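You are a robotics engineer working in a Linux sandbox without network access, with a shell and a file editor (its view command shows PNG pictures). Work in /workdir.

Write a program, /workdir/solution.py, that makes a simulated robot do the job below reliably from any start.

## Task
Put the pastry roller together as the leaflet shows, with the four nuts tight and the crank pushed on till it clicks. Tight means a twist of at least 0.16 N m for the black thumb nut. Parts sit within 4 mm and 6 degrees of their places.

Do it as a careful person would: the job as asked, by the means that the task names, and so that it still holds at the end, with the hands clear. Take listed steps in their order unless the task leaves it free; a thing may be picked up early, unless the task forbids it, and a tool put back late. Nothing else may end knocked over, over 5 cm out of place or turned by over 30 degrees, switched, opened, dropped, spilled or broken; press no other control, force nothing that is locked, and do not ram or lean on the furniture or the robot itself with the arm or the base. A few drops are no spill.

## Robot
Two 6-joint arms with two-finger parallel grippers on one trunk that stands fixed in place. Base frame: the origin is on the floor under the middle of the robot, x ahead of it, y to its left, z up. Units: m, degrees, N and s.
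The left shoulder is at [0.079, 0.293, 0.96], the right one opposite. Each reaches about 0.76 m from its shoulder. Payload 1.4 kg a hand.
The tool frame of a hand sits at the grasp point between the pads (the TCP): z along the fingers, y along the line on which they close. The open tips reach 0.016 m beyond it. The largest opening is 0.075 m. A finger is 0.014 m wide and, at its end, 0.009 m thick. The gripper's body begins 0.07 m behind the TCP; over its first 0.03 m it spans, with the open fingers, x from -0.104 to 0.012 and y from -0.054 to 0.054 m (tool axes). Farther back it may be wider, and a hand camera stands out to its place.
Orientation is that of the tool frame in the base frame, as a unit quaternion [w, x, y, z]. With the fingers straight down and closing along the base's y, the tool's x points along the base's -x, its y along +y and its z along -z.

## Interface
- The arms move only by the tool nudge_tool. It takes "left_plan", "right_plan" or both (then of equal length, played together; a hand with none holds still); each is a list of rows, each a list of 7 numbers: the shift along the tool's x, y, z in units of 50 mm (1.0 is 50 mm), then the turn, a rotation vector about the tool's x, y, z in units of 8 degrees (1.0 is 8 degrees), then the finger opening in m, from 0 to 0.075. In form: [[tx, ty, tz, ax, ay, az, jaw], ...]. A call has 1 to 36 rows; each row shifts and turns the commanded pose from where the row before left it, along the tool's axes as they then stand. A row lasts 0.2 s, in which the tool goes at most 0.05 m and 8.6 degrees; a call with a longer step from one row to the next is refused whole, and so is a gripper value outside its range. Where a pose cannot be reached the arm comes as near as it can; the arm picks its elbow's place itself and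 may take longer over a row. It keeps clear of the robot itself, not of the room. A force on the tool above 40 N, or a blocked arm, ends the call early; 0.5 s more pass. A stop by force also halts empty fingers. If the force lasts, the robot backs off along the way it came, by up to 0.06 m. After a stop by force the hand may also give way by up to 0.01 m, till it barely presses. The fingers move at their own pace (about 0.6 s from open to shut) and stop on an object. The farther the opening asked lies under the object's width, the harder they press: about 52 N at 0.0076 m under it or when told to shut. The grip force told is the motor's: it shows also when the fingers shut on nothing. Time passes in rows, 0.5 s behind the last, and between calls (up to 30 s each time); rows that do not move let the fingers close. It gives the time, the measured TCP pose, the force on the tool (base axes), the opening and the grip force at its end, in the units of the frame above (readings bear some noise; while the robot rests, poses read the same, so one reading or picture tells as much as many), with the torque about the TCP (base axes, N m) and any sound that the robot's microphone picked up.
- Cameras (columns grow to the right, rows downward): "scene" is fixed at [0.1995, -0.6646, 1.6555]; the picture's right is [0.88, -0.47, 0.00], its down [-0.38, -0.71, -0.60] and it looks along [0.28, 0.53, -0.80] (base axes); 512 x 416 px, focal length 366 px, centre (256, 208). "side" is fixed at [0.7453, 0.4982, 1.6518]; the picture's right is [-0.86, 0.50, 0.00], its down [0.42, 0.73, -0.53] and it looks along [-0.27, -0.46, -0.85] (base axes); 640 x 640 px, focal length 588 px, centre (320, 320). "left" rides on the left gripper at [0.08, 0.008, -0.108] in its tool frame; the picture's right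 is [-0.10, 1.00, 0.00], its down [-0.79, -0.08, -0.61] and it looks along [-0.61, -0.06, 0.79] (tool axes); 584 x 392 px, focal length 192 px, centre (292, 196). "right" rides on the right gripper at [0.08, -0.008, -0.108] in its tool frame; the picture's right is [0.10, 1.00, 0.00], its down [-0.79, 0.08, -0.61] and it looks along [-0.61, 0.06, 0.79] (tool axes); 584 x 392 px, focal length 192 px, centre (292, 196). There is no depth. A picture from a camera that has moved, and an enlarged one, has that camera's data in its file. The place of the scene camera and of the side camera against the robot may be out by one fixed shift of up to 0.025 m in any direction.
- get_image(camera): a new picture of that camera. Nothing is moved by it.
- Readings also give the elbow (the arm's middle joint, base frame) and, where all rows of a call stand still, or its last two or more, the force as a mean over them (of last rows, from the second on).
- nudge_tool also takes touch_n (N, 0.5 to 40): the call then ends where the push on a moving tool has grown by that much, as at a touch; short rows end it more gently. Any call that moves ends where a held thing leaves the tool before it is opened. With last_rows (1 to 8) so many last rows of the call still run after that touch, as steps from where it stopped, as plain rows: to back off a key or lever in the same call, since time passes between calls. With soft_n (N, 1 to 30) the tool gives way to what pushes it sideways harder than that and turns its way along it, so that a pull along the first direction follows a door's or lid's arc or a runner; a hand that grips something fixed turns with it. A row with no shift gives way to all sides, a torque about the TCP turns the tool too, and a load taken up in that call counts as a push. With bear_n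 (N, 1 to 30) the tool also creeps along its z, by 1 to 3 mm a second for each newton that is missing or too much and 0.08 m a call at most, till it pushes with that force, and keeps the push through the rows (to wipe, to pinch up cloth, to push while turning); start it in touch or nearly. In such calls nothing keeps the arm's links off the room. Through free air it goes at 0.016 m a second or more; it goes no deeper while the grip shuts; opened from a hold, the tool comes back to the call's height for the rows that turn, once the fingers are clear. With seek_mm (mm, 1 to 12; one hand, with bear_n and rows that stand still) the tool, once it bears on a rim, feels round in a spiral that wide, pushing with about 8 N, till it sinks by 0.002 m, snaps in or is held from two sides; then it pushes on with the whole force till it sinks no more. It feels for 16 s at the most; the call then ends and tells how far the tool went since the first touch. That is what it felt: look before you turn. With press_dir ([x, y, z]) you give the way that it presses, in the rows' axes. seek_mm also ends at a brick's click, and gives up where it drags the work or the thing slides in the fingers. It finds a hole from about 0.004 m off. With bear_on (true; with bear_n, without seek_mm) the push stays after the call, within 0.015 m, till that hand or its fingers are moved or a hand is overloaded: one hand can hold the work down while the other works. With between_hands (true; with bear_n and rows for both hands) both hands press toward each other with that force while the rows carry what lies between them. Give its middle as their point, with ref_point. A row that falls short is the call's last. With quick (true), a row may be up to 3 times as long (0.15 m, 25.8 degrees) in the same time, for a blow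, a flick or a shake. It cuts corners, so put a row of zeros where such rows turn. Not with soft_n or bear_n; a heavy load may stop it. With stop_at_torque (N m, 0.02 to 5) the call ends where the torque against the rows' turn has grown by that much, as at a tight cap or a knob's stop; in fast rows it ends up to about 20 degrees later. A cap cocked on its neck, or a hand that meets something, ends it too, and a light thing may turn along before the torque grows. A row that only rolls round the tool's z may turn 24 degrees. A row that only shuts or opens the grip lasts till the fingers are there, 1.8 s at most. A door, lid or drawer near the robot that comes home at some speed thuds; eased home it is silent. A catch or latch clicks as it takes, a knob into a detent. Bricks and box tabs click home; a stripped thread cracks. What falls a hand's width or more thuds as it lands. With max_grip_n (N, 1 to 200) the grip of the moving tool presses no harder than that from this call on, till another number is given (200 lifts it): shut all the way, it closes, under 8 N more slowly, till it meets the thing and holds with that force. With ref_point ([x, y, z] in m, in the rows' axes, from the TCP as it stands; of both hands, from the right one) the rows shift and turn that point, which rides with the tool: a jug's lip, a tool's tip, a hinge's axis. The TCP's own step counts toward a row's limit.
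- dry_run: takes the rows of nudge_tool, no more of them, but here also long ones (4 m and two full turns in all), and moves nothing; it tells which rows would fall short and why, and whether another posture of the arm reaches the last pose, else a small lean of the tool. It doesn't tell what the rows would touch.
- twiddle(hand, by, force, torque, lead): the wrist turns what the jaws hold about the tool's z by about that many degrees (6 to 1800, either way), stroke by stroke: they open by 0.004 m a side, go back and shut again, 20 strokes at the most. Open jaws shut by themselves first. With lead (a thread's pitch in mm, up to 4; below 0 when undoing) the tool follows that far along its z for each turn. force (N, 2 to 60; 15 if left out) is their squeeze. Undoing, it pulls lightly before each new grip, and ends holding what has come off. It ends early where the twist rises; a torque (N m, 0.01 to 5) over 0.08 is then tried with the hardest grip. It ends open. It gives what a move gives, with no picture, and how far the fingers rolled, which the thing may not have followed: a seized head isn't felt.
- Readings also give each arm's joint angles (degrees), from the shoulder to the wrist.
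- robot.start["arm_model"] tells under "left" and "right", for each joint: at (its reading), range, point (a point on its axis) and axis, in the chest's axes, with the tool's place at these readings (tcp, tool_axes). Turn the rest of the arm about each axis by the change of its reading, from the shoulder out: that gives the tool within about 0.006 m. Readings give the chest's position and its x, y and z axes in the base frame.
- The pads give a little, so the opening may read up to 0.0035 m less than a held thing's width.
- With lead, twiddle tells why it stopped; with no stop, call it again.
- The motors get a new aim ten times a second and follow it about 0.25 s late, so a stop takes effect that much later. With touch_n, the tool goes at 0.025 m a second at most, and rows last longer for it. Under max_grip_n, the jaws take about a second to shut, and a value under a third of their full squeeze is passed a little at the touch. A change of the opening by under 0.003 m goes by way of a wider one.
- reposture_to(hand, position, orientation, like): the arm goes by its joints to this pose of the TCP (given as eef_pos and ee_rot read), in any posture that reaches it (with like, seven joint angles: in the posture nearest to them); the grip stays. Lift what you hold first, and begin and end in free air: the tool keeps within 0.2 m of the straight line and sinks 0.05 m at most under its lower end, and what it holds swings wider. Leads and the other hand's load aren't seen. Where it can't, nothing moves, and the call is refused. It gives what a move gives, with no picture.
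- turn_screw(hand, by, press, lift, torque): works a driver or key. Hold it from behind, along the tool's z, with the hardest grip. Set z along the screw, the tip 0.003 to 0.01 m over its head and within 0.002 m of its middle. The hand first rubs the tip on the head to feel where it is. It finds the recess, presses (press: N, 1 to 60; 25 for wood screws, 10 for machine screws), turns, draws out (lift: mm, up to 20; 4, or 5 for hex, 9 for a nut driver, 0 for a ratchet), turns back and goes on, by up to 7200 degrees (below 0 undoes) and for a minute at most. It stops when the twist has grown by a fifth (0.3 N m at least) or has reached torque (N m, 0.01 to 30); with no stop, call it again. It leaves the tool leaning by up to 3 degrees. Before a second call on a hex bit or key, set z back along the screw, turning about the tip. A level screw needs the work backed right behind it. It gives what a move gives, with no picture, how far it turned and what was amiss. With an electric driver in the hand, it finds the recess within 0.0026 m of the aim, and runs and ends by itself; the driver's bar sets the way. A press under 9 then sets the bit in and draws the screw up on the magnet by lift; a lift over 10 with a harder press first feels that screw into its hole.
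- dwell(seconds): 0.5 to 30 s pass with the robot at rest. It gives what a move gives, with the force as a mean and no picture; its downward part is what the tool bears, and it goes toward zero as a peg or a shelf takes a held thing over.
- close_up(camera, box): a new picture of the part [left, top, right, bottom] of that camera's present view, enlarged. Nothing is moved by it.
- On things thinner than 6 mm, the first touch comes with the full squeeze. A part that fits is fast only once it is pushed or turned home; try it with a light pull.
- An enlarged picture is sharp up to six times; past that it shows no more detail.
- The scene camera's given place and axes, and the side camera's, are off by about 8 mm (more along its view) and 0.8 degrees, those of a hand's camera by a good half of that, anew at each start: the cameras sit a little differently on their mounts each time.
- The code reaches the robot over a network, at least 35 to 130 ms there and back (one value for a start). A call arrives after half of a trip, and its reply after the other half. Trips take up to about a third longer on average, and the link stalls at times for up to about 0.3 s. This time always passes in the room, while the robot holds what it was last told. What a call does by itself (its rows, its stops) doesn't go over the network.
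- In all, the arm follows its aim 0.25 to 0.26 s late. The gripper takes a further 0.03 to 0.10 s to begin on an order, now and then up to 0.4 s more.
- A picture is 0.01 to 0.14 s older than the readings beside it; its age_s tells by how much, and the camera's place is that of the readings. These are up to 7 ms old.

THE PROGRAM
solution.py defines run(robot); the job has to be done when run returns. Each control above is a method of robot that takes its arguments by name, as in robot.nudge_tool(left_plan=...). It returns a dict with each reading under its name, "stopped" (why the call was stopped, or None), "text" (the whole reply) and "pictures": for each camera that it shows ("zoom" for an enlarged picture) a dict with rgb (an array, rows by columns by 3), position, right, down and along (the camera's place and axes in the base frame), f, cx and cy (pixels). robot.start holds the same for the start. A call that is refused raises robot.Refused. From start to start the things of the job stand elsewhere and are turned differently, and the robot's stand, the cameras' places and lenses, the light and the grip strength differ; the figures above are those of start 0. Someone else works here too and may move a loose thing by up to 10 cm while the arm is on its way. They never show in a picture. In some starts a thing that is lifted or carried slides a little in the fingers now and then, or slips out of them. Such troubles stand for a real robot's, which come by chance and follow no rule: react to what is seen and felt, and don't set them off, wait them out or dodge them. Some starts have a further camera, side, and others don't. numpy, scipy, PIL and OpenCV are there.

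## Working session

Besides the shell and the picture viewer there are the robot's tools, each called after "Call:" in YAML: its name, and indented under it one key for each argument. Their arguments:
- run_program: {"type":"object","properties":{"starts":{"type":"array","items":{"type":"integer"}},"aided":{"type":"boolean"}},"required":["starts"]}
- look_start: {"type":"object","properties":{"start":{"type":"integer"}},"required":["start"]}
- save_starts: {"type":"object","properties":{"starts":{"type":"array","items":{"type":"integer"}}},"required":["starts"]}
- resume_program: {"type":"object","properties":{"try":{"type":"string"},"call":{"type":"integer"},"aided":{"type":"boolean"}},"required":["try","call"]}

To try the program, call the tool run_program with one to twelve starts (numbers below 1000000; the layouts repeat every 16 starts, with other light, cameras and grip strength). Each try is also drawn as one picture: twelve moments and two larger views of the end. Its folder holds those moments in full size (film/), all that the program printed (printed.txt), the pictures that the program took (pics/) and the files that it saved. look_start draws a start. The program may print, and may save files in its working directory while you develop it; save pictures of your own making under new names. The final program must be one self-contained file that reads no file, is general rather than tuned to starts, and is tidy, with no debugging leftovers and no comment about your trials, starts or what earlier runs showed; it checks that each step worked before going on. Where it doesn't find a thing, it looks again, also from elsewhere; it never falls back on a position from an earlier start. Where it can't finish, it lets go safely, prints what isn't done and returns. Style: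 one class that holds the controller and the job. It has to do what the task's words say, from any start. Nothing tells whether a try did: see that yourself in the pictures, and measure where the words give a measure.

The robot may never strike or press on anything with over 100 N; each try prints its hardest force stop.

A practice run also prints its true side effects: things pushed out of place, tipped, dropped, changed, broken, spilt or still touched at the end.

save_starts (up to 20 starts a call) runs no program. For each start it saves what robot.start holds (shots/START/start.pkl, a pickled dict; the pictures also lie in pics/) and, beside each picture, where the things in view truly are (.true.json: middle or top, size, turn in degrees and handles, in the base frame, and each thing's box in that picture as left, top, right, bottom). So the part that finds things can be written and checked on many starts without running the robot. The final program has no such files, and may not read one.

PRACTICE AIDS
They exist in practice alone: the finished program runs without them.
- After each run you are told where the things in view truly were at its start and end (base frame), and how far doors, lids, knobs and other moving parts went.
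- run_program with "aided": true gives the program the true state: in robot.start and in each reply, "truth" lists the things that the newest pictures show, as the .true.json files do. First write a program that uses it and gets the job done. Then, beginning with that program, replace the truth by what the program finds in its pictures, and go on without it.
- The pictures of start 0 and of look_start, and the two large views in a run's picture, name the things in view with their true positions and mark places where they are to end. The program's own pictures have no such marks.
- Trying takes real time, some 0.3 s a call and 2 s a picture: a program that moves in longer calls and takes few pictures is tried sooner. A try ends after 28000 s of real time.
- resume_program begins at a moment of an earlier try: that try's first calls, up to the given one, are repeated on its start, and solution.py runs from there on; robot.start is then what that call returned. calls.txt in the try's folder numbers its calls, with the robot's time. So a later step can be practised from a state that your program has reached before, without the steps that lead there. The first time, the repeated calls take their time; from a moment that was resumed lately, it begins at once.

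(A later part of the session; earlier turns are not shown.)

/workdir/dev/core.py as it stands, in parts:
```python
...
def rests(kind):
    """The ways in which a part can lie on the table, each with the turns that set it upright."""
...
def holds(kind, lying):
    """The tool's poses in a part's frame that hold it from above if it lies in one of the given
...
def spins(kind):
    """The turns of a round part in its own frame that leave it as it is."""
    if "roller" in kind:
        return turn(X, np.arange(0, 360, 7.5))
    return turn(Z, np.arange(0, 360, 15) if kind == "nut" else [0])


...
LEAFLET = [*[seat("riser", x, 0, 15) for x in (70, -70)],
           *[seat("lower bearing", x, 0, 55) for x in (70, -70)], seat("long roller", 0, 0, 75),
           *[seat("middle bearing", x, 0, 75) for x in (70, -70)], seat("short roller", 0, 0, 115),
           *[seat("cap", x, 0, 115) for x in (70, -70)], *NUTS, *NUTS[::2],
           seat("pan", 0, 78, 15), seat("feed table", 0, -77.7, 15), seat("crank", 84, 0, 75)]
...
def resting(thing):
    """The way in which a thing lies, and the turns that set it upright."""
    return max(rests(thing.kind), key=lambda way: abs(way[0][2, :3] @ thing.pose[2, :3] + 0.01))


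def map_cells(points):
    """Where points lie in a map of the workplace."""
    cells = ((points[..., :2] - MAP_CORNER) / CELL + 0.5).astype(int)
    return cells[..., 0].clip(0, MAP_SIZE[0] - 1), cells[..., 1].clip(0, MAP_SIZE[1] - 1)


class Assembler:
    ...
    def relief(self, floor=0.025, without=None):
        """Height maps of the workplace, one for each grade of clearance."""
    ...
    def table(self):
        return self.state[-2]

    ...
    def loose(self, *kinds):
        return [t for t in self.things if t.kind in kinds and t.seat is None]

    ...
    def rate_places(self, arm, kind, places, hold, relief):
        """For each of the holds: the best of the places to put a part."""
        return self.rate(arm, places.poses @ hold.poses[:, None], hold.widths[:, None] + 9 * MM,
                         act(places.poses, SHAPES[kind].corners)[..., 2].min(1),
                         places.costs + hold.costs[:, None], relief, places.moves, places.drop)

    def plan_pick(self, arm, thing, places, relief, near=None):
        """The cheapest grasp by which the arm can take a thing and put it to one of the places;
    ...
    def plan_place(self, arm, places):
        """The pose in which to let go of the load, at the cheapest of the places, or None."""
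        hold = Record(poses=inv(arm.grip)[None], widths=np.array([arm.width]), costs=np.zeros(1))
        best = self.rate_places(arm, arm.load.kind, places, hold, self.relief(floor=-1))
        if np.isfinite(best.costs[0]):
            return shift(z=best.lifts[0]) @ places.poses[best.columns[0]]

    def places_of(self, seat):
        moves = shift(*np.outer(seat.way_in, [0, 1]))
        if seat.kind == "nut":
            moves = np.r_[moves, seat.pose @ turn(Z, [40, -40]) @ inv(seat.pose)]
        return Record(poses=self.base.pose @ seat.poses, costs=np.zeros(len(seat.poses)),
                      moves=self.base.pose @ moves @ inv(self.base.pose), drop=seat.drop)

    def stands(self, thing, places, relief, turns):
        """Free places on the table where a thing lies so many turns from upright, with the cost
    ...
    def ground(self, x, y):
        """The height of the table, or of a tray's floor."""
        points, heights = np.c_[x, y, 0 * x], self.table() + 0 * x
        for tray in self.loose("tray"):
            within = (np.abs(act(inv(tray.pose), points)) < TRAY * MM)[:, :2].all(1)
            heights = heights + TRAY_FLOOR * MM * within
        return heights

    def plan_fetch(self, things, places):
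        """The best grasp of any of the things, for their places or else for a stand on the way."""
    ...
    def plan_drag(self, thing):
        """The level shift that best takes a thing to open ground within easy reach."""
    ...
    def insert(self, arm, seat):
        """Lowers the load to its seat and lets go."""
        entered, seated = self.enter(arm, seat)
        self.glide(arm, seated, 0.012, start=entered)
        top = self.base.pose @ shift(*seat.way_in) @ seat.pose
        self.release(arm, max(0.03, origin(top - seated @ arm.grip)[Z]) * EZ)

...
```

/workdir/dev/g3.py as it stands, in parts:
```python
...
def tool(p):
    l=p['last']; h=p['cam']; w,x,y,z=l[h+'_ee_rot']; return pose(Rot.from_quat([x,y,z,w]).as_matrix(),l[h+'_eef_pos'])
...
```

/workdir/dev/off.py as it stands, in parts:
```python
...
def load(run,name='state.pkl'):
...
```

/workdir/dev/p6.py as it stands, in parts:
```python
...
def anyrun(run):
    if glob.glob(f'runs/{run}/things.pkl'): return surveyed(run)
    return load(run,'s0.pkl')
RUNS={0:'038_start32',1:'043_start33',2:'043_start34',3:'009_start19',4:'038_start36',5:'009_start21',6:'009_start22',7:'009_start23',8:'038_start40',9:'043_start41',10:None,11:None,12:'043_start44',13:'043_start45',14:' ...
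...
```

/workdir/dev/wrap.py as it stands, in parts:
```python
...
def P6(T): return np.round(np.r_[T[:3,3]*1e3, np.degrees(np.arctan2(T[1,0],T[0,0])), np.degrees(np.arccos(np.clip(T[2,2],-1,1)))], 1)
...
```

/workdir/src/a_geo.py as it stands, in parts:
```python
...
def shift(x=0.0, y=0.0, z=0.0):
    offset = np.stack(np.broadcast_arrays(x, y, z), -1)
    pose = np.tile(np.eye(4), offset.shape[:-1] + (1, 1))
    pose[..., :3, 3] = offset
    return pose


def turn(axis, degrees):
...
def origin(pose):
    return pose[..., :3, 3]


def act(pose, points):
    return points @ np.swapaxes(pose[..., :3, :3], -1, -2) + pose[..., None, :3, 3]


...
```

```bash
cd /workdir && cat src/g_nut.py src/h_crank.py src/i_job.py
```

```text
    # ------------------------------------------------------------------------------------ nuts

    def stroke(self, arm, nut, pose, grips):
        """The longest clockwise turn of a nut about a pose in the base's frame that the arm can
        make with one of the grips; gives the nut's poses along it, and the grip."""
        poses = pose @ turn(Z, np.arange(360, -360, -STROKE_STEP))
        tools = self.base.pose @ poses @ inv(grips)[:, None]
        q = self.joints(arm, tools)
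        free = np.minimum(leeway(q), leeway(self.joints(arm, shift(z=0.01) @ tools))) > 2
        free[free] = self.clearance(arm, self.relief(without=nut), q[free], NUT_GAP) > 0
        lengths = np.zeros(free.shape, int)
        for k in range(len(poses)):
            lengths[:, k] = np.minimum(STROKE // STROKE_STEP, lengths[:, k - 1] + 1) * free[:, k]
        worth = lengths * grips[:, 2, 2, None] ** 4
        row, end = np.unravel_index(worth.argmax(), worth.shape)
        return poses[end + 1 - lengths[row, end]:end + 1], grips[row]

    def start_nut(self, arm, seat):
        """Turns the nut on its stud with a slight wobble, till a light pull shows that the thread
        has caught."""
        nut, up = arm.load, shift(*seat.way_in)
        for wobble in np.array([2, 3, 3, 4, 4]) * MM:
            poses, _ = self.stroke(arm, nut, shift(z=0.008) @ seat.pose, arm.grip[None])
            if len(poses) * STROKE_STEP < 45:
                break
            poses = shift(z=-0.008) @ poses
            self.go(arm, self.base.pose @ shift(z=0.008) @ up @ poses[0] @ inv(arm.grip))
            base = self.align(arm, up @ poses[0], 1 * MM, EZ)
            tools = base @ shift(z=2 * MM) @ spiral(wobble, len(poses)) @ poses @ inv(arm.grip)
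            self.glide(arm, tools[0], 0.005)
            self.follow(arm, self.joints(arm, tools), len(poses) * 0.24 * MM)
            pulled = base @ up @ poses[-1] @ inv(arm.grip)
            self.glide(arm, pulled, 0.005, start=tools[-1], rest=1)
            if self.holding(arm) and origin(pulled - self.pose(arm))[2] > 3.5 * MM:
                self.glide(arm, shift(z=-0.009) @ pulled, 0.005, start=pulled)
                return self.release(arm, 0.03 * EZ)
        raise Setback("the nut does not catch the thread")

    def turn_nut(self, arm, tools):
        """Plays a stroke; gives how far it got, and whether the nut is tight."""
        path = self.joints(arm, tools)
        if self.follow(arm, path, stop_at_torque=0.25):
            return len(path), False
        first = norm(path - arm.q, axis=1).argmin()
        for k in range(first, min(first + 15, len(path) - 1)):
            self.follow(arm, path[k:k + 2], rest=2)
            if self.reply[arm.name + "_torque"][Z] > TIGHT:
                return k + 2, True
        return min(first + 16, len(path)), False

    def tighten(self, nut, seat):
        """Runs a nut down its stud, stroke by stroke, till it takes a firm twist."""
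        height = np.clip(self.seating(nut, seat)[Z], 0, 0.009)
        pitches = np.array([0, 10, -10, 20, -20, 30, -30])
        grips = inv(shift(z=12.5 * MM) @ hanging(0, pitches) @ shift(z=-PAD))
        plans = [(*self.stroke(arm, nut, nut.seat, grips), arm) for arm in self.arms]
        poses, grip, arm = max(plans, key=lambda plan: len(plan[0]) - 50 * norm(
            origin(self.pose(plan[2]) - nut.pose)))
        if len(poses) * STROKE_STEP < 30:
            raise Setback("the nut cannot be turned from here")
        tools = poses @ inv(grip)
        self.set_jaws(arm, NUT_GAP)
        self.go(arm, self.base.pose @ shift(z=0.04) @ tools[0])
        _, base = self.view_machine(arm)
        self.settle(arm, base @ shift(z=0.028) @ tools[0], 3 * MM, EZ, tries=2)
        self.glide(arm, base @ shift(z=height) @ tools[0], 0.012)
        tight, turned = False, 0
        while not tight and turned < 11 * 360:
            stroke = base @ shift(z=max(0, height - turned * THREAD / 360)) @ tools
            self.settle(arm, stroke[0], 2.5 * MM, tries=2)
            self.set_jaws(arm, 0)
            count, tight = self.turn_nut(arm, stroke) if arm.gap > 0.024 else (0, False)
            self.set_jaws(arm, NUT_GAP)
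            if not count:
                break
            turned += count * STROKE_STEP
            if not tight:
                self.follow(arm, np.r_[[arm.q], self.joints(arm, stroke[count - 1::-1])], rest=1)
        self.glide(arm, shift(z=0.04) @ self.pose(arm))
        down = self.seating(nut, seat)[Z] < 4 * MM
        if turned >= 11 * 360 and not down:
            nut.misses += 1
            raise Setback("the nut does not run down its stud", nut)
        if not (tight and down):
            raise Setback("the nut is not tight")

    # ----------------------------------------------------------------------------------- crank

    def push_crank(self, arm, start):
        """Pushes along the shaft, ever harder, till a click is heard; gives the last aim."""
        step = shift(*self.base.pose[:3, X] * -6 * MM)
        for _ in range(8):
            if self.clicked or not self.glide(arm, step @ start, 0.004, start, rest=1):
                break
            start = step @ start
        return start

    def start_crank(self, arm, seat):
        """Slides the crank on the shaft and pushes it home; the roller is then drawn back to the
        middle of its play."""
        self.clicked = False
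        entered, seated = self.enter(arm, seat)
        self.glide(arm, seated, 0.006, self.push_crank(arm, entered), rest=1)
        self.release(arm, HOVER)

    def click_crank(self, crank, seat):
        """Makes sure that the crank is on; if it has not clicked, the finger tips push its hub."""
        spot = origin(self.base.pose @ seat.pose @ shift(0.04))
        for _ in range(3):
            self.look_at(self.nearer_arm(spot), spot, 0.26)
            offset = self.seating(crank, seat)
            if self.clicked:
                return
            behind = origin(self.base.pose @ seat.pose @ shift(offset[X] + 0.036, 0, -0.006))
            moves = shift(*np.array([np.zeros(3), HOVER, -0.025 * self.base.pose[:3, X]]).T)
            arm, tool = self.fingertips(crank, behind, moves)
            self.go(arm, shift(*HOVER) @ tool)
            self.settle(arm, tool, 2 * MM)
            self.glide(arm, tool, start=self.push_crank(arm, tool))
            self.glide(arm, shift(*HOVER) @ tool)
        raise Setback("the crank does not click")

    # --------------------------------------------------------------------------------- the job

    def back_off(self, arm):
        """Lifts the hand straight up till it is clear of everything."""
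        for _ in range(5):
            if self.clearance(arm, self.relief(), arm.q, arm.gap, self.load_skin(arm)) > 1:
                break
            self.glide(arm, shift(z=0.03) @ self.pose(arm))

    def recover(self, setback, seat):
        """Gets back to empty hands and a true picture of the workplace."""
        if setback.thing is not None:
            setback.thing.missing, setback.thing.seat, setback.thing.home = True, None, False
        for arm in self.arms:
            if arm.load is not None and not self.holding(arm):
                arm.load.pose, arm.load.missing = self.pose(arm) @ arm.grip, True
                arm.load = None
            self.back_off(arm)
        if self.base.missing:
            self.find_base(self.nearer_arm(origin(self.base.pose)))
        for arm in self.arms:
            if arm.load is not None:
                self.set_down(arm, self.places_of(seat))
        place = self.base.pose @ seat.pose
        for thing in self.loose(seat.kind):
            if thing.missing:
                self.refind(thing, self.base.pose @ seat.landings)
                offset = np.abs(origin(inv(place) @ thing.pose))
                on_studs = seat.kind in (*BLOCKS, "nut") and offset[:2].max() < 5 * MM
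                if (on_studs or offset.max() < 3 * MM) and not thing.misses:
                    thing.seat = seat.pose

    def install(self, seat):
        """Puts a part on the machine, unless it is there already, and makes it fast."""
        begin, finish = {"nut": (self.start_nut, self.tighten),
                         "crank": (self.start_crank, self.click_crank)}.get(
                             seat.kind, (self.insert, self.confirm))
        thing = next((t for t in self.things if t.seat is seat.pose), None)
        if thing is None:
            arm = self.fetch(seat)
            thing = arm.load
            begin(arm, seat)
            thing.seat = seat.pose
        finish(thing, seat)
        thing.home, thing.pose = True, self.base.pose @ thing.seat

    def persist(self, seat):
        """Installs a part, and begins anew after each setback."""
        setback = None
        for _ in range(6):
            try:
                if setback:
                    self.recover(setback, seat)
                return self.install(seat)
            except Setback as error:
                setback = error
        raise setback

    def retire(self):
        """Puts down what the hands hold, and takes them away from the machine."""
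        for arm in self.arms:
            self.back_off(arm)
            if self.holding(arm):
                try:
                    self.set_down(arm, self.places_of(
                        next(seat for seat in LEAFLET if seat.kind == arm.load.kind)))
                except Setback:
                    self.glide(arm, shift(z=-0.25) @ self.pose(arm), touch_n=8)
                    self.release(arm, HOVER)
        for arm in self.arms:
            self.drive(arm, self.rest_joints(arm), self.relief())

    def work(self):
        """Does the whole job, or says what is left of it."""
        steps = list(LEAFLET)
        try:
            self.calibrate()
            self.survey()
            while steps:
                self.persist(steps[0])
                del steps[0]
        except (Setback, self.robot.Refused) as error:
            print(f"Stopped because {error}. Not fitted:", ", ".join(step.kind for step in steps))
        self.retire()
```

```bash
cd /workdir && cat dev/wrap.py dev/off.py dev/p6.py dev/p1.py dev/r6.py mk.sh /tmp/d1.py
```

```text
# ===== development wrapper =====
import pickle, time, traceback
np.set_printoptions(linewidth=200, suppress=True, precision=2)
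_LOG = open('log.txt', 'w', buffering=1)
def S6(x): return np.round(np.r_[x[:3]*1e3, x[3:]], 1)
def P6(T): return np.round(np.r_[T[:3,3]*1e3, np.degrees(np.arctan2(T[1,0],T[0,0])), np.degrees(np.arccos(np.clip(T[2,2],-1,1)))], 1)
class Spy:
    def __init__(s, r): s._r=r; s.start=r.start; s.Refused=r.Refused; s.n=0; s.truth=r.start.get('truth'); s.t=r.start.get('t',0); s.last=None
    def __getattr__(s, name):
        f=getattr(s._r,name)
        def call(**k):
            s.n+=1; r=f(**k); s.last=r; s.t=r.get('t',s.t)
            if r.get('truth') is not None and r.get('pictures'): s.truth=r['truth']
            if r.get('stopped'): log('   STOPPED', name, r['stopped'])
            for key in r:
                if 'out of reach' in key or 'sound' in key or 'heard' in key: log('   NOTE', key, r[key])
            return r
        return call
SPY=[None]
def log(*a): print('[%d %.0f]'%(SPY[0].n, SPY[0].t), *a, file=_LOG)
_fit=fit; LASTFIT=[]
def fit(body, pose, pictures, covariance, widths, blocks=None, mean=None):
    f=_fit(body,pose,pictures,covariance,widths,blocks,mean); LASTFIT.append((body,Record(**vars(f)),pictures,blocks,pose)); del LASTFIT[:-18]; return f
_locate=locate; LASTLOC=[None]; LASTLOCS=[]
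def locate(body,pose,picture,*a,**k):
    f=_locate(body,pose,picture,*a,**k); f.picture=picture; LASTLOC[0]=f; LASTLOCS.append(f); del LASTLOCS[:-12]; return f
def overlay(picture, items, name):
    im=np.ascontiguousarray(picture.rgb[:,:,::-1])
    for body,pose,blocks,col in items:
        pts=act(pose,outline(body,pose,picture)[0]); pts=pts[in_view(picture,pts,blocks)]
        for u in project(picture,pts): cv2.circle(im,(int(u[0]*16),int(u[1]*16)),8,col,-1,cv2.LINE_AA,4)
    cv2.imwrite(name,im,[cv2.IMWRITE_JPEG_QUALITY,88])
class Dev(Assembler):
    def __init__(s, robot):
        SPY[0]=Spy(robot); s.shots=[]; s.small=[]; super().__init__(SPY[0])
    def photo(s, arm, box=None):
        p=super().photo(arm,box); p.n=SPY[0].n; p.truth=SPY[0].truth; open('shots.txt','a').write('%d\n'%p.n)
        s.shots.append(dict(n=p.n,arm=arm.name,q=p.q,gap=p.gap,f=p.f,centre=p.centre,pose=p.pose,tool=p.tool,white=p.white,truth=p.truth,box=box)); return p
    def calibrate_mount(s, arm):
        m=arm.mount.copy(); ok=super().calibrate_mount(arm); log('mount',arm.name,ok,S6(untwist(m@inv(arm.mount))),'score %.2f'%max(f[1].score for f in LASTFIT[-18:]),arm.white); return ok
    def sight_base(s, pictures, *a, **k):
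        b=s.base_pose(s.state); r=super().sight_base(pictures,*a,**k); body,f,_,blocks,_=LASTFIT[-1]
        log('base',pictures[0].arm.name,'pic',pictures[0].n,'score %.2f share %.2f'%(f.score,f.share),'innov',S6(untwist(inv(b)@f.pose)),'->',s.state[-4:]*[1e3,1e3,1e3,1],'' if r.good else 'FAILED')
        if not r.good or f.score<.45: overlay(pictures[0],[(body,f.pose,blocks,(255,0,255))],'o%04d_base.jpg'%pictures[0].n)
        return r
    def sight(s, thing, picture, *a, **k):
        b=thing.pose; r=super().sight(thing,picture,*a,**k); f=LASTLOC[0]
        log('sight',thing.kind,'pic',picture.n,'merit %.2f score %.2f share %.2f'%(f.merit,f.score,f.share),'moved',S6(untwist(inv(b)@f.pose)),'' if r else 'FAILED')
        picture.items=getattr(picture,'items',[])+[(thing.body,f.pose,s.blocks(thing),(255,0,255) if r else (0,0,255))]
        overlay(picture,picture.items,'o%04d_sight.jpg'%picture.n); return r
    def sight_around(s, thing, picture):
        super().sight_around(thing,picture); overlay(picture,picture.items+[(t.body,t.pose,None,(255,255,0)) for t in s.loose('tray')],'o%04d_sight.jpg'%picture.n)
    def inspect(s, arm, *a, **k):
        g=arm.grip; r=False
        try: super().inspect(arm,*a,**k); r=True
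        finally:
            f=LASTLOC[0]; picture=f.picture
            log('inspect' if s.holding(arm) else 'EMPTY',arm.load.kind,'pic',picture.n,'merit %.2f score %.2f share %.2f gap %.1f'%(f.merit,f.score,f.share,arm.gap*1e3),'moved',S6(untwist(inv(picture.tool)@f.pose@inv(g))),'' if r else 'FAILED')
            overlay(picture,[(arm.load.body,f.pose,None,(255,0,255))],'o%04d_hand.jpg'%picture.n)
    def pick(s, plan):
        log('PICK',plan.thing.kind,plan.arm.name,'cost %.1f skew %d gap %.0f'%(plan.cost,plan.skew,plan.gap*1e3),'tool',P6(plan.tool),'grip',S6(untwist(inv(plan.grip)))[:3]); super().pick(plan)
    def seating(s, thing, seat, *a):
        del LASTLOCS[:]
        try: r=super().seating(thing,seat,*a); log('SEATED',thing.kind,S6(r),'merits',np.array([f.merit for f in LASTLOCS])); return r
        finally:
            if LASTLOCS: f=max(LASTLOCS,key=lambda f:f.merit); p=f.picture; overlay(p,[(thing.body,f.pose,s.blocks(thing),(255,0,255))],'o%04d_seat.jpg'%p.n)
    def recover(s, e, seat):
        log('SETBACK',e); print('[%d]'%SPY[0].n,e); s.dump('back%d.pkl'%SPY[0].n); super().recover(e,seat)
    def drag(s, thing):
        log('DRAG',thing.kind,P6(thing.pose)); super().drag(thing)
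    def set_jaws(s, arm, opening, **k):
        r=super().set_jaws(arm,opening,**k)
        if opening==0: log('  shut %.1f'%(arm.gap*1e3))
        return r
    def refind(s, thing, *a):
        p=thing.pose; super().refind(thing,*a); log('REFIND',thing.kind,P6(p),'->',P6(thing.pose),'missing' if thing.missing else '')
    def search(s, kind, count, pictures, *a, **k):
        r=super().search(kind,count,pictures,*a,**k); log('search',kind,len(pictures),*['%s %.2f'%(P6(t.pose),t.merit) for t in r]); return r
    def turn_nut(s, arm, tools):
        r=super().turn_nut(arm,tools); log('  stroke',len(tools),r,'T',s.reply[arm.name+'_torque'],'F',s.reply[arm.name+'_contact_force'],'gap %.1f'%(arm.gap*1e3)); return r
    def install(s, seat):
        k=[x is seat for x in LEAFLET].index(True); k=k+100*any(t.home and t.seat is seat.pose for t in s.things); log('STEP',k,seat.kind); super().install(seat); s.dump('s%d.pkl'%(k+1)); log('DUMP',k+1)
    def push_crank(s, arm, start):
        r=super().push_crank(arm,start); log('PUSH',s.clicked,'%.0f mm'%(apart(start,r)[0]*1e3),'F',s.base.pose[:3,:3].T@s.reply[arm.name+'_contact_force']); return r
    def release(s, arm, way):
        log('  release',arm.load.kind,P6(inv(s.base.pose)@s.pose(arm)@arm.grip)); super().release(arm,way)
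    def enter(s, arm, seat):
        s.entering=True
        try: return super().enter(arm,seat)
        finally: s.entering=False
    def view_machine(s, arm):
        r=super().view_machine(arm); s.seen=r[1]; return r
    def follow(s, arm, path, *a, **k):
        r=super().follow(arm,path,*a,**k)
        if getattr(s,'entering',0) and a[:1]==(0.006,):
            log('  ENTER',r,'aim',P6(inv(s.seen)@s.pose(arm,path[-1])@arm.grip),'at',P6(inv(s.seen)@s.pose(arm)@arm.grip),'F',s.seen[:3,:3].T@s.reply[arm.name+'_contact_force'])
        return r
    def glide(s, arm, goal, *a, **k):
        r=super().glide(arm,goal,*a,**k)
        if not r or miss(s.pose(arm),goal)>5*MM: log('    glide',r,'off',S6(np.r_[origin(s.pose(arm)-goal),untwist(inv(goal)@s.pose(arm))[3:]]),'F',s.reply[arm.name+'_contact_force'])
        return r
    def survey(s):
        super().survey()
        for t in s.things: log('thing',t.kind,P6(t.pose),'%.2f'%getattr(t,'merit',0),'%.2f'%getattr(t,'stub',0))
        s.dump('s0.pkl'); log('DUMP',0)
    def press(s, *a):
        log('PRESS'); super().press(*a)
    def settle(s, arm, goal, *a, **k):
        n=SPY[0].n; e=S6(untwist(inv(goal)@s.pose(arm))); super().settle(arm,goal,*a,**k); log('  settle',SPY[0].n-n,e,'->',S6(untwist(inv(goal)@s.pose(arm))))
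    def send(s, arm, aims, **k):
        a0,q0=arm.aim,arm.q; r=super().send(arm,aims,**k)
        open('joints.txt','a').write(' '.join(['%d %d %d %d %d'%(SPY[0].n,arm.name=='right',r,arm.load is not None,len(aims))]+['%.3f'%v for v in np.r_[a0,q0,arm.aim,arm.q,arm.way,arm.stickiness]])+'\n'); return r
    def drive(s, arm, goal, relief):
        ok=super().drive(arm,goal,relief)
        if not ok: log('drive failed',arm.name,arm.q,goal)
        return ok
    def dump(s, name='state.pkl', **more):
        pickle.dump(dict(state=s.state,doubt=s.doubt,arms=[dict(vars(a),load=None if a.load is None else [t is a.load for t in s.things].index(True)) for a in s.arms],things=[{k:v for k,v in vars(t).items() if k!='body'} for t in s.things],shots=s.shots,far=s.far,level=s.level,**more),open(name,'wb'))
    def restore(s, name):
        d=pickle.load(open(name,'rb')); s.state,s.doubt=d['state'],d['doubt']; s.far=d.get('far',.62); s.level=d.get('level')
        s.things=[Record(**{'home':t['seat'] is not None,'misses':0,'regrasps':0,'astray':False,'missing':False,**t},body=SHAPES[t['kind']]) for t in d['things']]; s.base=s.things[0]
        for t in s.things:
            if t.seat is not None: t.seat=min([x for x in LEAFLET if x.kind==t.kind],key=lambda x:norm(origin(x.pose-t.seat))).pose
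        s.arms=[Record(**a) for a in d['arms']]
        for a in s.arms:
            if not hasattr(a,'stickiness'): a.stickiness=np.full(6,.9)
            if not hasattr(a,'f'): a.f=[x['f'] for x in d['shots'] if x['arm']==a.name][0]; a.size=(584,392)
        for a in s.arms: a.load=None if a.load is None else s.things[a.load]
        return d
import sys,pickle,glob,time; sys.path[:0]=['dev','.']
from core import *
import core
from mont import mont
np.set_printoptions(linewidth=200,suppress=True,precision=2)
def S6(x): return np.round(np.r_[x[:3]*1e3, x[3:]], 1)
def P6(T): return np.round(np.r_[T[:3,3]*1e3, np.degrees(np.arctan2(T[1,0],T[0,0])), np.degrees(np.arccos(np.clip(T[2,2],-1,1)))], 1)
class Fake:
    def __init__(s): s.start=pickle.load(open('shots/0/start.pkl','rb'))
def load(run,name='state.pkl'):
    d=pickle.load(open(f'runs/{run}/{name}','rb')); s=Assembler(Fake()); s.state,s.doubt=d['state'],d['doubt']
    s.things=[Record(**{'home':t['seat'] is not None,'misses':0,'regrasps':0,'astray':False,'missing':False,**t},body=SHAPES[t['kind']]) for t in d['things']]
    for t in s.things:
        if t.seat is not None: t.seat=min([x for x in LEAFLET if x.kind==t.kind],key=lambda x:norm(origin(x.pose-t.seat))).pose
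    if s.things: s.base=s.things[0]
    s.arms=[Record(**a) for a in d['arms']]
    for a in s.arms: a.load=None if a.load is None else s.things[a.load]
    for a in s.arms:
        if not hasattr(a,'f'): a.f=[x['f'] for x in d['shots'] if x['arm']==a.name][0]; a.size=(584,392)
    s.far=d.get('far',.62); s.level=d.get('level')
    s.d=d; s.run=run; return s
def surveyed(run):
    s=load(run); s.things=[Record(**t,body=SHAPES[t['kind']]) for t in pickle.load(open(f'runs/{run}/things.pkl','rb'))]; s.base=s.things[0]; s.surveyed=True
    for t in sorted([t for t in s.things if t.kind=='short roller'],key=lambda t:t.pose[0,3])[:1]: t.kind='long roller'; t.body=SHAPES[t.kind]
    s.map_level_ground([pic(s,n) for n in s.d['survey']]); return s
def pic(s,n,asis=False):
    sh=[x for x in s.d['shots'] if x['n']==n][0]; fs=sorted([f for f in glob.glob(f'runs/{s.run}/pics/*.png') if '/000_' not in f],key=lambda f:int(f.split('/')[-1].split('_')[0])); fs=fs[-len(open(f'runs/{s.run}/shots.txt').readlines()):] if glob.glob(f'runs/{s.run}/shots.txt') else fs; rgb=cv2.imread(fs[[x['n'] for x in s.d['shots']].index(n)])[:,:,::-1].copy()
    arm=[a for a in s.arms if a.name==sh['arm']][0]
    p=Record(arm=arm,q=sh['q'],gap=sh['gap'],rgb=rgb,f=sh['f'],white=arm.white,centre=sh['centre'],colours=None,smooth=cv2.GaussianBlur(rgb.astype(np.float32),(0,0),.7),truth=sh['truth'],n=n)
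    s.register(p)
    if asis: p.blocks=p.blocks@p.tool@inv(sh['tool']); p.pose,p.tool=sh['pose'],sh['tool']
    return p
def overlay(picture,items,scale=1,im=None):
    if im is None: im=cv2.resize(picture.rgb[:,:,::-1],None,fx=scale,fy=scale,interpolation=cv2.INTER_CUBIC)
    for body,pose,col,*bl in items:
        pts=act(pose,outline(body,pose,picture)[0]); pts=pts[in_view(picture,pts,*bl)]
        for u in (project(picture,pts)+.5)*scale-.5: cv2.circle(im,(int(u[0]*16),int(u[1]*16)),8,col,-1,cv2.LINE_AA,4)
    return im
from p1 import *
def anyrun(run):
    if glob.glob(f'runs/{run}/things.pkl'): return surveyed(run)
    return load(run,'s0.pkl')
RUNS={0:'038_start32',1:'043_start33',2:'043_start34',3:'009_start19',4:'038_start36',5:'009_start21',6:'009_start22',7:'009_start23',8:'038_start40',9:'043_start41',10:None,11:None,12:'043_start44',13:'043_start45',14:'009_start30',15:'043_start63'}
if __name__=='__main__':
    for k in sys.argv[2:]: simulate(anyrun(RUNS[int(k)]),k,int(sys.argv[1]))
from off import *
def surveyed(run):
    d=pickle.load(open(f'runs/{run}/state.pkl','rb')); s=Assembler(Fake()); s.state,s.doubt=d['state'],d['doubt']
    for a,b in zip(s.arms,d['arms']): a.mount=b['mount']
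    s.things=[thing_at(t['kind'],t['pose']) for t in pickle.load(open(f'runs/{run}/things.pkl','rb'))]; s.base=s.things[0]
    for t in sorted([t for t in s.things if t.kind=='short roller'],key=lambda t:t.pose[0,3])[:1]: t.kind='long roller'; t.body=SHAPES[t.kind]
    level=np.zeros(MAP_SIZE,np.uint8); corners=np.concatenate([act(t.pose,t.body.corners) for t in s.things])[:,1::-1]
    s.level=cv2.fillConvexPoly(level,cv2.convexHull(np.round((corners-MAP_CORNER[::-1])/CELL).astype(np.int32)),1)>0
    return s
def simulate(s,name,first=0):
    out=[]; t00=time.time()
    for k,st in enumerate(LEAFLET[:14]+LEAFLET[16:]):
        places=s.places_of(st); txt=st.kind[:4]+':'; things=s.loose(st.kind)
        if not things: out.append(txt+'NONE'); continue
        thing=things[0]
        for _ in range(4*(k>=first)):
            p=s.plan_fetch(things,places)
            if not np.isfinite(p.cost): txt+=' NOPLAN'+str([list(map(int,P6(t.pose)[[0,1,3]])) for t in things]); break
            a=p.arm; a.load,a.grip,a.width=p.thing,p.grip,p.width; things=[p.thing]; thing=p.thing
            txt+=' %s%.0f/s%.0f/t%.0f/w%.0f'%(a.name[0].upper(),p.cost,p.skew,np.degrees(np.arccos(-p.tool[2,2])),p.width*1e3)
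            G=s.plan_place(a,places)
            if G is not None:
                txt+=' t%.0f'%(np.degrees(np.arccos(-(G@inv(a.grip))[2,2])))
                if st.kind=='nut':
                    txt+=' %d'%(3*len(s.stroke(a,thing,shift(z=.008)@st.pose,a.grip[None])[0])); a.load=None
                    grips=inv(shift(z=12.5*MM)@hanging(0,np.array([0,10,-10,20,-20,30,-30]))@shift(z=-PAD))
                    for b in s.arms: ps,g=s.stroke(b,thing,st.pose,grips); txt+=' %s%d@%.0f'%(b.name[0],3*len(ps),np.degrees(np.arccos(-g[2,2])))
                a.load=None; break
            G=s.plan_place(a,p.places); a.load=None
            if G is None: txt+=' NOSTAND'; break
            p.thing.pose=G
        thing.seat=st.pose; thing.pose=s.base.pose@st.pose
        if k>=first: out.append(txt)
    print(name,'%.0fs'%(time.time()-t00),'base',P6(s.base.pose)[[0,1,3]],' | '.join(out),flush=True)
if __name__=='__main__':
  for run in sys.argv[2:]: simulate(surveyed(run),run[4:],int(sys.argv[1]))
def run(robot):
    a=Dev(robot)
    try:
        a.work()
    except Exception: print(traceback.format_exc()[-500:]); a.dump()
    import resource; log('END cpu %.0f mem %.0f'%(time.process_time(),resource.getrusage(0).ru_maxrss/1e3))
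#!/bin/bash
cd /workdir; cat src/*.py > dev/core.py; cat dev/core.py dev/wrap.py "$@" > solution.py; python3 -m py_compile solution.py
import sys; sys.path.insert(0,'dev')
from off import *
s=load(sys.argv[1],sys.argv[2]); seat=LEAFLET[int(sys.argv[3])]
for t in s.things:
    if t.seat is None: print(t.kind,P6(t.pose),t.missing,t.astray,t.misses)
t=s.loose(seat.kind)[0]
relief=s.relief(floor=-1)
pl=s.places_of(seat)
for arm in s.arms:
    poses=t.pose@spins(t.kind); hold=holds(t.kind,poses)
    on=s.rate_places(arm,t.kind,pl,hold,relief).costs
    print(arm.name,'holds',len(on),'onward',np.isfinite(on).sum(), 'pick',s.plan_pick(arm,t,pl,relief).cost)
st=s.stands(t,pl,relief); print('stands',np.isfinite(st.costs).sum(),np.sort(st.costs)[:5])
for arm in s.arms:
    on=s.rate_places(arm,t.kind,st,hold,relief).costs
    print(arm.name,'holds',len(on),'onward',np.isfinite(on).sum(), 'pick',s.plan_pick(arm,t,st,relief).cost)
```

```bash
cd /workdir && sed -n 283,352p src/d_ctl.py
```

```text
    @staticmethod
    def rest_joints(arm):
        return np.array([50 * SIDE[arm.name], -10, 112, 74, 0, 0])

    # -------------------------------------------------------------------------------- pictures

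    def photo(self, arm, box=None):
        """A picture of the arm's camera, enlarged to the box if one is given."""
        reply = (self.robot.get_image(camera=arm.name) if box is None else
                 self.robot.close_up(camera=arm.name, box=[float(b) for b in box]))
        data = next(iter(reply["pictures"].values()))
        rgb = np.asarray(data["rgb"])
        picture = Record(arm=arm, q=arm.q, gap=arm.gap, rgb=rgb, f=data["f"], white=arm.white,
                         centre=np.array([data["cx"], data["cy"]]) - 0.5, colours=None,
                         smooth=cv2.GaussianBlur(rgb.astype(np.float32), (0, 0), 0.7))
        if arm.mount is None:
            camera = shift(*data["position"])
            camera[:3, :3] = np.c_[data["right"], data["down"], data["along"]]
            arm.mount = twist(untwist(inv(forward(arm.name, arm.q)[0]) @ camera))
            arm.f, arm.size = picture.f, rgb.shape[1::-1]
        return self.register(picture)

    def register(self, picture):
        """Places a picture by the present calibration."""
        picture.tool = self.pose(picture.arm, picture.q)
        picture.pose = picture.tool @ picture.arm.mount
        picture.blocks = np.concatenate([planes_at(PALM, picture.tool)[:2]] + [
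            planes_at(FINGER, picture.tool @ finger) for finger in finger_poses(picture.gap)]
            + [TRUNK.planes[:1]])
        return picture

    def photo_of(self, arm, points, border=0.02):
        """A picture enlarged to just show the points with a border around them."""
        size = np.array(arm.size)
        camera = Record(pose=self.pose(arm) @ arm.mount, f=arm.f, centre=size / 2)
        padded = points[:, None] + border * np.r_[AXES, -AXES]
        pixels = project(camera, padded.reshape(-1, 3)).clip(0, size)
        half = size / 2 * np.clip((np.ptp(pixels, axis=0) / size).max(), 1 / 6, 1)
        middle = np.clip((pixels.min(0) + pixels.max(0)) / 2, half, size - half)
        return self.photo(arm, np.r_[middle - half, middle + half] if half[0] < 0.48 * size[0] else None)

    def viewpoints(self, arm, target, distance, relief):
        """Yields joint angles from which the camera looks down on the target, best first."""
        yaw, pitch, roll, farther = grid(np.arange(-120, 121, 15), np.arange(-40, 51, 7.5),
                                         (-30, -20, -10, 0, 10, 20, 30), (1, 1.2))
        sight = np.array([-0.19, 0, 0.98])
        tools = (shift(*target) @ hanging(yaw, pitch, roll)
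                 @ shift(*(-origin(arm.mount) - np.outer(farther * distance, sight)).T))
        q = self.joints(arm, tools)
        slant = np.degrees(np.arccos(-tools[:, 2, :3] @ sight))
        cost = (0.7 * np.abs(slant - 15) + 0.2 * np.abs(yaw) + 0.2 * np.abs(roll) + 40 * farther
                + 0.05 * np.abs(q - arm.q).max(1))
        usable = np.flatnonzero(slack(q) > 3)
        for k in usable[np.argsort(cost[usable])][:400]:
            if self.clearance(arm, relief, q[k], max(arm.gap, arm.jaw), self.load_skin(arm)) > 3:
                yield q[k], cost[k]

    def look_at(self, arm, target, distance, unlike=()):
        """Brings the camera over the target, in a posture unlike the given ones."""
        relief = self.relief()
        views = self.viewpoints(arm, target, distance, relief)
        if len(unlike):
            views = sorted(views, key=lambda view: view[1] - min(
                min(50, norm((view[0] - q) * [1, 1, 1, 1, 1, 0.5])) for q in unlike))
        return any(self.travel(arm, q, relief) for (q, _), _ in zip(views, range(4)))

    # ----------------------------------------------------------------------------- calibration

    def calibrate_mount(self, arm):
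        """Finds the camera's place on the hand from the fingers, and its colour cast."""
```

```bash
cd /workdir && export OMP_NUM_THREADS=1 && ./mk.sh dev/r6.py && (timeout 500 python3 dev/p6.py 16 0 1 2 3 4 5 6 > /tmp/pa.txt 2>&1 & timeout 500 python3 dev/p6.py 16 7 8 9 12 13 14 15 > /tmp/pb.txt 2>&1; wait; cat /tmp/pa.txt /tmp/pb.txt)
```

```text
0 9s base [ 415.9 -152.   172.6] cran: R14/s0/t28/w20 R6/s0/t2/w51 t15
1 6s base [439.9 -50.9 -90. ] cran: R12/s0/t5/w20 R9/s0/t5/w51 t8
/workdir/dev/p1.py:23: RuntimeWarning: invalid value encountered in arccos
  txt+=' t%.0f'%(np.degrees(np.arccos(-(G@inv(a.grip))[2,2])))
2 6s base [ 425.2 -125.6  -76.5] cran: R14/s0/t4/w20 R11/s0/t17/w51 tnan
3 1s base [ 346.6 -159.6  -93.1] cran: R9/s0/t5/w51 t8
4 5s base [ 413.2 -116.6  -92.1] cran: R9/s0/t12/w20 R5/s0/t2/w51 t8
5 1s base [ 438.  -158.5  -91. ] cran: R16/s0/t21/w51 t8
6 6s base [ 434.1 -111.4  -85.9] cran: R12/s0/t13/w20 R8/s0/t2/w51 t8
7 1s base [ 333.3 -150.5  -83.9] cran: R5/s0/t2/w51 t8
8 9s base [ 364.1 -265.6   87.2] cran: R31/s0/t12/w20 L20/s0/t32/w51 t38
9 7s base [ 359.6 -251.2   92.9] cran: R17/s0/t10/w20 L7/s0/t9/w51 t7
12 8s base [313.  -60.8  81.2] cran: R16/s0/t2/w20 R11/s0/t17/w51 t7
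13 1s base [ 418.9 -181.7   27.9] cran: R15/s0/t20/w51 t8
14 1s base [ 358.9 -206.6  -87.6] cran: R7/s0/t6/w51 t8
15 9s base [ 395.3 -236.9  175.1] cran: R11/s0/t21/w20 R4/s0/t9/w51 t7
```

```bash
cd /workdir && export OMP_NUM_THREADS=1 && cat > dev/d2.py <<'EOF'
import sys; sys.path.insert(0,'dev')
from p6 import *
def chain_plan(s,things,st):
    places=s.places_of(st); txt=''; t0=time.time()
    for _ in range(5):
        p=s.plan_fetch(things,places)
        if not np.isfinite(p.cost): return txt+' NOPLAN drag %s'%(s.plan_drag(things[0])*1e3)+' %.0fs'%(time.time()-t0)
        a=p.arm; a.load,a.grip,a.width=p.thing,p.grip,p.width; things=[p.thing]
        txt+=' %s%.0f/s%.0f/t%.0f/w%.0f'%(a.name[0].upper(),p.cost,p.skew,np.degrees(np.arccos(-p.tool[2,2])),p.width*1e3)
        G=s.plan_place(a,places)
        if G is not None: a.load=None; return txt+' ok %.0fs'%(time.time()-t0)
        G=s.plan_place(a,p.places); a.load=None
        if G is None: return txt+' NOSTAND'
        p.thing.pose=G; p.thing.regrasps+=1; txt+='>%d'%resting(p.thing)[1]
    return txt+' TOOMANY'
if __name__=='__main__':
    for run,pk,k in (('043_start34','back576.pkl',13),('043_start41','back276.pkl',6)):
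        s=load(run,pk); st=LEAFLET[k]; things=s.loose(st.kind)
        print(run,[ (t.kind,P6(t.pose)) for t in things],chain_plan(s,things,st))
EOF
python3 dev/d2.py
cat > dev/d3.py <<'EOF'
import sys; sys.path.insert(0,'dev')
from d2 import *
rng=np.random.default_rng(int(sys.argv[1]))
for n in range(int(sys.argv[2])):
    lay=rng.choice([0,1,2,4,8,9,12,13,15]); s=anyrun(RUNS[lay]); k=rng.choice([0,1,2,3,5,6,8,9,10,13,16,17,18])
    for st in LEAFLET[:k]:
        if any(t.seat is st.pose for t in s.things): continue
        t=s.loose(st.kind)[0]; t.seat=st.pose; t.pose=s.base.pose@st.pose
    st=LEAFLET[k]; t=s.loose(st.kind)[0]
    ways=rests(st.kind); w=rng.integers(1,len(ways)); relief=s.relief(-1,t)
    for _ in range(200):
        xy=origin(t.pose)[:2]+rng.normal(0,.02,2)
        pose=shift(*xy,s.ground(xy[:1],xy[1:])[0])@turn(Z,rng.uniform(0,360))@ways[w][0]
        if (relief[map_cells(act(pose,t.body.skin))][:,0]<s.table()).all(): break
    t.pose=pose
    print(lay,k,st.kind,'way',w,P6(pose),chain_plan(s,[t],st),flush=True)
EOF
(timeout 400 python3 dev/d3.py 1 16 > /tmp/pa.txt 2>&1 & timeout 400 python3 dev/d3.py 2 16 > /tmp/pb.txt 2>&1; wait; cat /tmp/pa.txt /tmp/pb.txt)
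```

```text
043_start34 [('nut', array([270.6, 220.8, 745.1,  -0. ,   0.2]))]  L17/s0/t0/w28>0 R3/s0/t0/w28 ok 11s
043_start41 [('middle bearing', array([358.2, -74.6, 755.1,   8.2,  91.6]))]  L24/s0/t46/w40>1 R15/s30/t45/w22 ok 8s
8 8 cap way 3 [512.8  91.5 757.5 112.3  90. ]  L25/s0/t45/w20>1 R10/s0/t38/w22 ok 10s
15 17 feed table way 2 [ 529.6 -456.4  769.2  -89.9   90. ]  R18/s0/t52/w3 ok 3s
0 3 lower bearing way 2 [678.9 333.  762.  -99.1 180. ]  L39/s15/t45/w22>1 R8/s0/t45/w22 ok 9s
8 3 lower bearing way 2 [ 439.4 -116.3  762.5  -10.8  180. ]  L30/s0/t45/w22>1 L20/s0/t45/w22>0 R4/s0/t0/w22 ok 20s
4 8 cap way 1 [ 515.   166.5  780.5 -139.3   90. ]  L19/s30/t38/w22 ok 7s
1 16 pan way 3 [655.5  -9.8 760.7 165.4 180. ]  L42/s15/t45/w54>1 L24/s45/t38/w3 ok 14s
4 0 riser way 1 [428.9 105.  780.5  93.6  90. ]  L29/s53/t38/w22 ok 6s
9 5 middle bearing way 2 [227.9 325.8 753.3 -88.9  90. ]  L25/s0/t30/w40>1 L9/s0/t45/w22 ok 10s
0 1 riser way 2 [ 653.  -146.2  753.    69.    90. ]  R50/s0/t38/w40>2 L44/s0/t45/w40>1 R8/s0/t45/w22 ok 24s
13 9 cap way 3 [594.4 -10.3 749.9 -52.1  90. ]  R32/s30/t38/w20>1 L10/s0/t45/w22 ok 10s
12 17 feed table way 3 [ 499.6 -288.4  841.7   58.4  180. ]  R30/s0/t22/w54>2 R39/s0/t38/w54>1 R14/s0/t38/w54 ok 15s
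13 9 cap way 3 [593.2 -56.6 749.9 106.   90. ]  R28/s0/t38/w20>1 R10/s0/t45/w22 ok 10s
0 18 crank way 1 [ 560.9 -515.   759.   128.9  178. ]  R22/s0/t5/w20>0 R9/s0/t2/w51 ok 6s
8 9 cap way 1 [413.3 292.2 782.5 -40.7  90. ]  L16/s0/t52/w22>0 R5/s0/t0/w22 ok 8s
9 13 nut way 2 [ 203.8 -203.2  760.3  -97.2  180. ]  NOPLAN drag [45.   77.94  0.  ] 15s
12 6 middle bearing way 1 [286.8 516.7 783.7 -70.4  90. ]  L15/s30/t45/w22 ok 1s
13 3 lower bearing way 1 [ 392.7   -1.7  782.9 -144.    90. ]  R11/s15/t45/w22 ok 1s
2 16 pan way 3 [ 482.3 -371.8  772.3  152.2  180. ]  R29/s0/t45/w54>1 R22/s0/t45/w54>0 R4/s0/t7/w3 ok 20s
1 10 nut way 2 [415.9 204.6 757.2  67.4 180. ]  NOPLAN drag [30.  0.  0.] 17s
15 5 middle bearing way 1 [533.5 222.4 782.2 -80.8  90. ]  R13/s15/t52/w22 ok 1s
15 5 middle bearing way 2 [ 535.4  212.4  753.2 -146.4   90. ]  L25/s0/t45/w40>1 L14/s30/t38/w22 ok 10s
15 8 cap way 3 [ 553.4   50.   753.2 -139.1   90. ]  L27/s0/t45/w20>1 L16/s30/t45/w22 ok 10s
0 16 pan way 2 [ 524.1 -383.3  773.  -171.8   90. ]  NOPLAN drag [ 25.98 -15.     0.  ] 5s
8 0 riser way 1 [307.6 162.7 786.5  70.6  90. ]  R18/s30/t45/w22 ok 6s
15 2 lower bearing way 2 [508.3 156.  762.2 -60.1 180. ]  R28/s0/t45/w22>1 L15/s30/t45/w22 ok 12s
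1 5 middle bearing way 1 [ 564.6  175.2  779.2 -136.7   90. ]  L15/s30/t38/w22 ok 1s
9 8 cap way 2 [ 555.7 -133.9  762.3 -137.8  180. ]  R25/s0/t45/w22>1 R9/s0/t45/w22 ok 12s
15 2 lower bearing way 2 [ 486.8  140.4  762.2 -112.   180. ]  L29/s0/t45/w22>1 L8/s0/t38/w22 ok 9s
15 9 cap way 1 [ 601.8 -134.6  778.2  -77.6   90. ]  R10/s0/t45/w22 ok 0s
0 1 riser way 1 [ 620.  -155.3  782.   -62.1   90. ]  R10/s0/t45/w22 ok 0s
8 1 riser way 2 [381.1 -35.7 757.5 114.6  90. ]  R35/s15/t45/w40>1 R22/s0/t52/w22>0 R8/s0/t0/w22 ok 14s
0 3 lower bearing way 1 [ 661.8  370.5  782.  -171.5   90. ]  L30/s30/t52/w22>0 R8/s0/t23/w22 ok 8s
```

```bash
cd /workdir && export OMP_NUM_THREADS=1 && cat > dev/d4.py <<'EOF'
import sys; sys.path.insert(0,'dev')
from d2 import *
for lay,k,w in ((1,10,2),(1,10,1),(0,16,2)):
    s=anyrun(RUNS[lay])
    for st in LEAFLET[:k]:
        if any(t.seat is st.pose for t in s.things): continue
        t=s.loose(st.kind)[0]; t.seat=st.pose; t.pose=s.base.pose@st.pose
    st=LEAFLET[k]; t=s.loose(st.kind)[0]; xy=origin(t.pose)[:2]
    t.pose=shift(*xy,s.ground(xy[:1],xy[1:])[0])@turn(Z,30)@rests(st.kind)[w][0]
    relief=s.relief(-1); pl=s.places_of(st)
    print(st.kind,resting(t)[1])
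    for turns in range(resting(t)[1]+1):
        sd=s.stands(t,pl,relief,turns); print(' turns',turns,np.isfinite(sd.costs).sum(),len(sd.costs),np.sort(sd.costs)[:1])
        hold=holds(t.kind,t.pose@spins(t.kind))
        for arm in s.arms:
            on=s.rate_places(arm,t.kind,sd,hold,relief).costs
            print('   ',arm.name,'holds',len(on),'onward',np.isfinite(on).sum(), 'pick',s.plan_pick(arm,t,sd,relief).cost)
EOF
python3 dev/d4.py
```

```text
nut 2
 turns 0 2400 2400 [7.2]
    left holds 150 onward 0 pick inf
    right holds 150 onward 0 pick inf
 turns 1 0 2400 [inf]
    left holds 150 onward 0 pick inf
    right holds 150 onward 0 pick inf
 turns 2 0 2400 [inf]
    left holds 150 onward 0 pick inf
    right holds 150 onward 0 pick inf
nut 1
 turns 0 2400 2400 [7.2]
    left holds 300 onward 24 pick inf
    right holds 300 onward 24 pick inf
 turns 1 0 2400 [inf]
    left holds 300 onward 0 pick inf
    right holds 300 onward 0 pick inf
pan 1
 turns 0 180 400 [8.6]
    left holds 0 onward 0 pick inf
    right holds 0 onward 0 pick inf
 turns 1 0 400 [inf]
    left holds 0 onward 0 pick inf
    right holds 0 onward 0 pick inf
```

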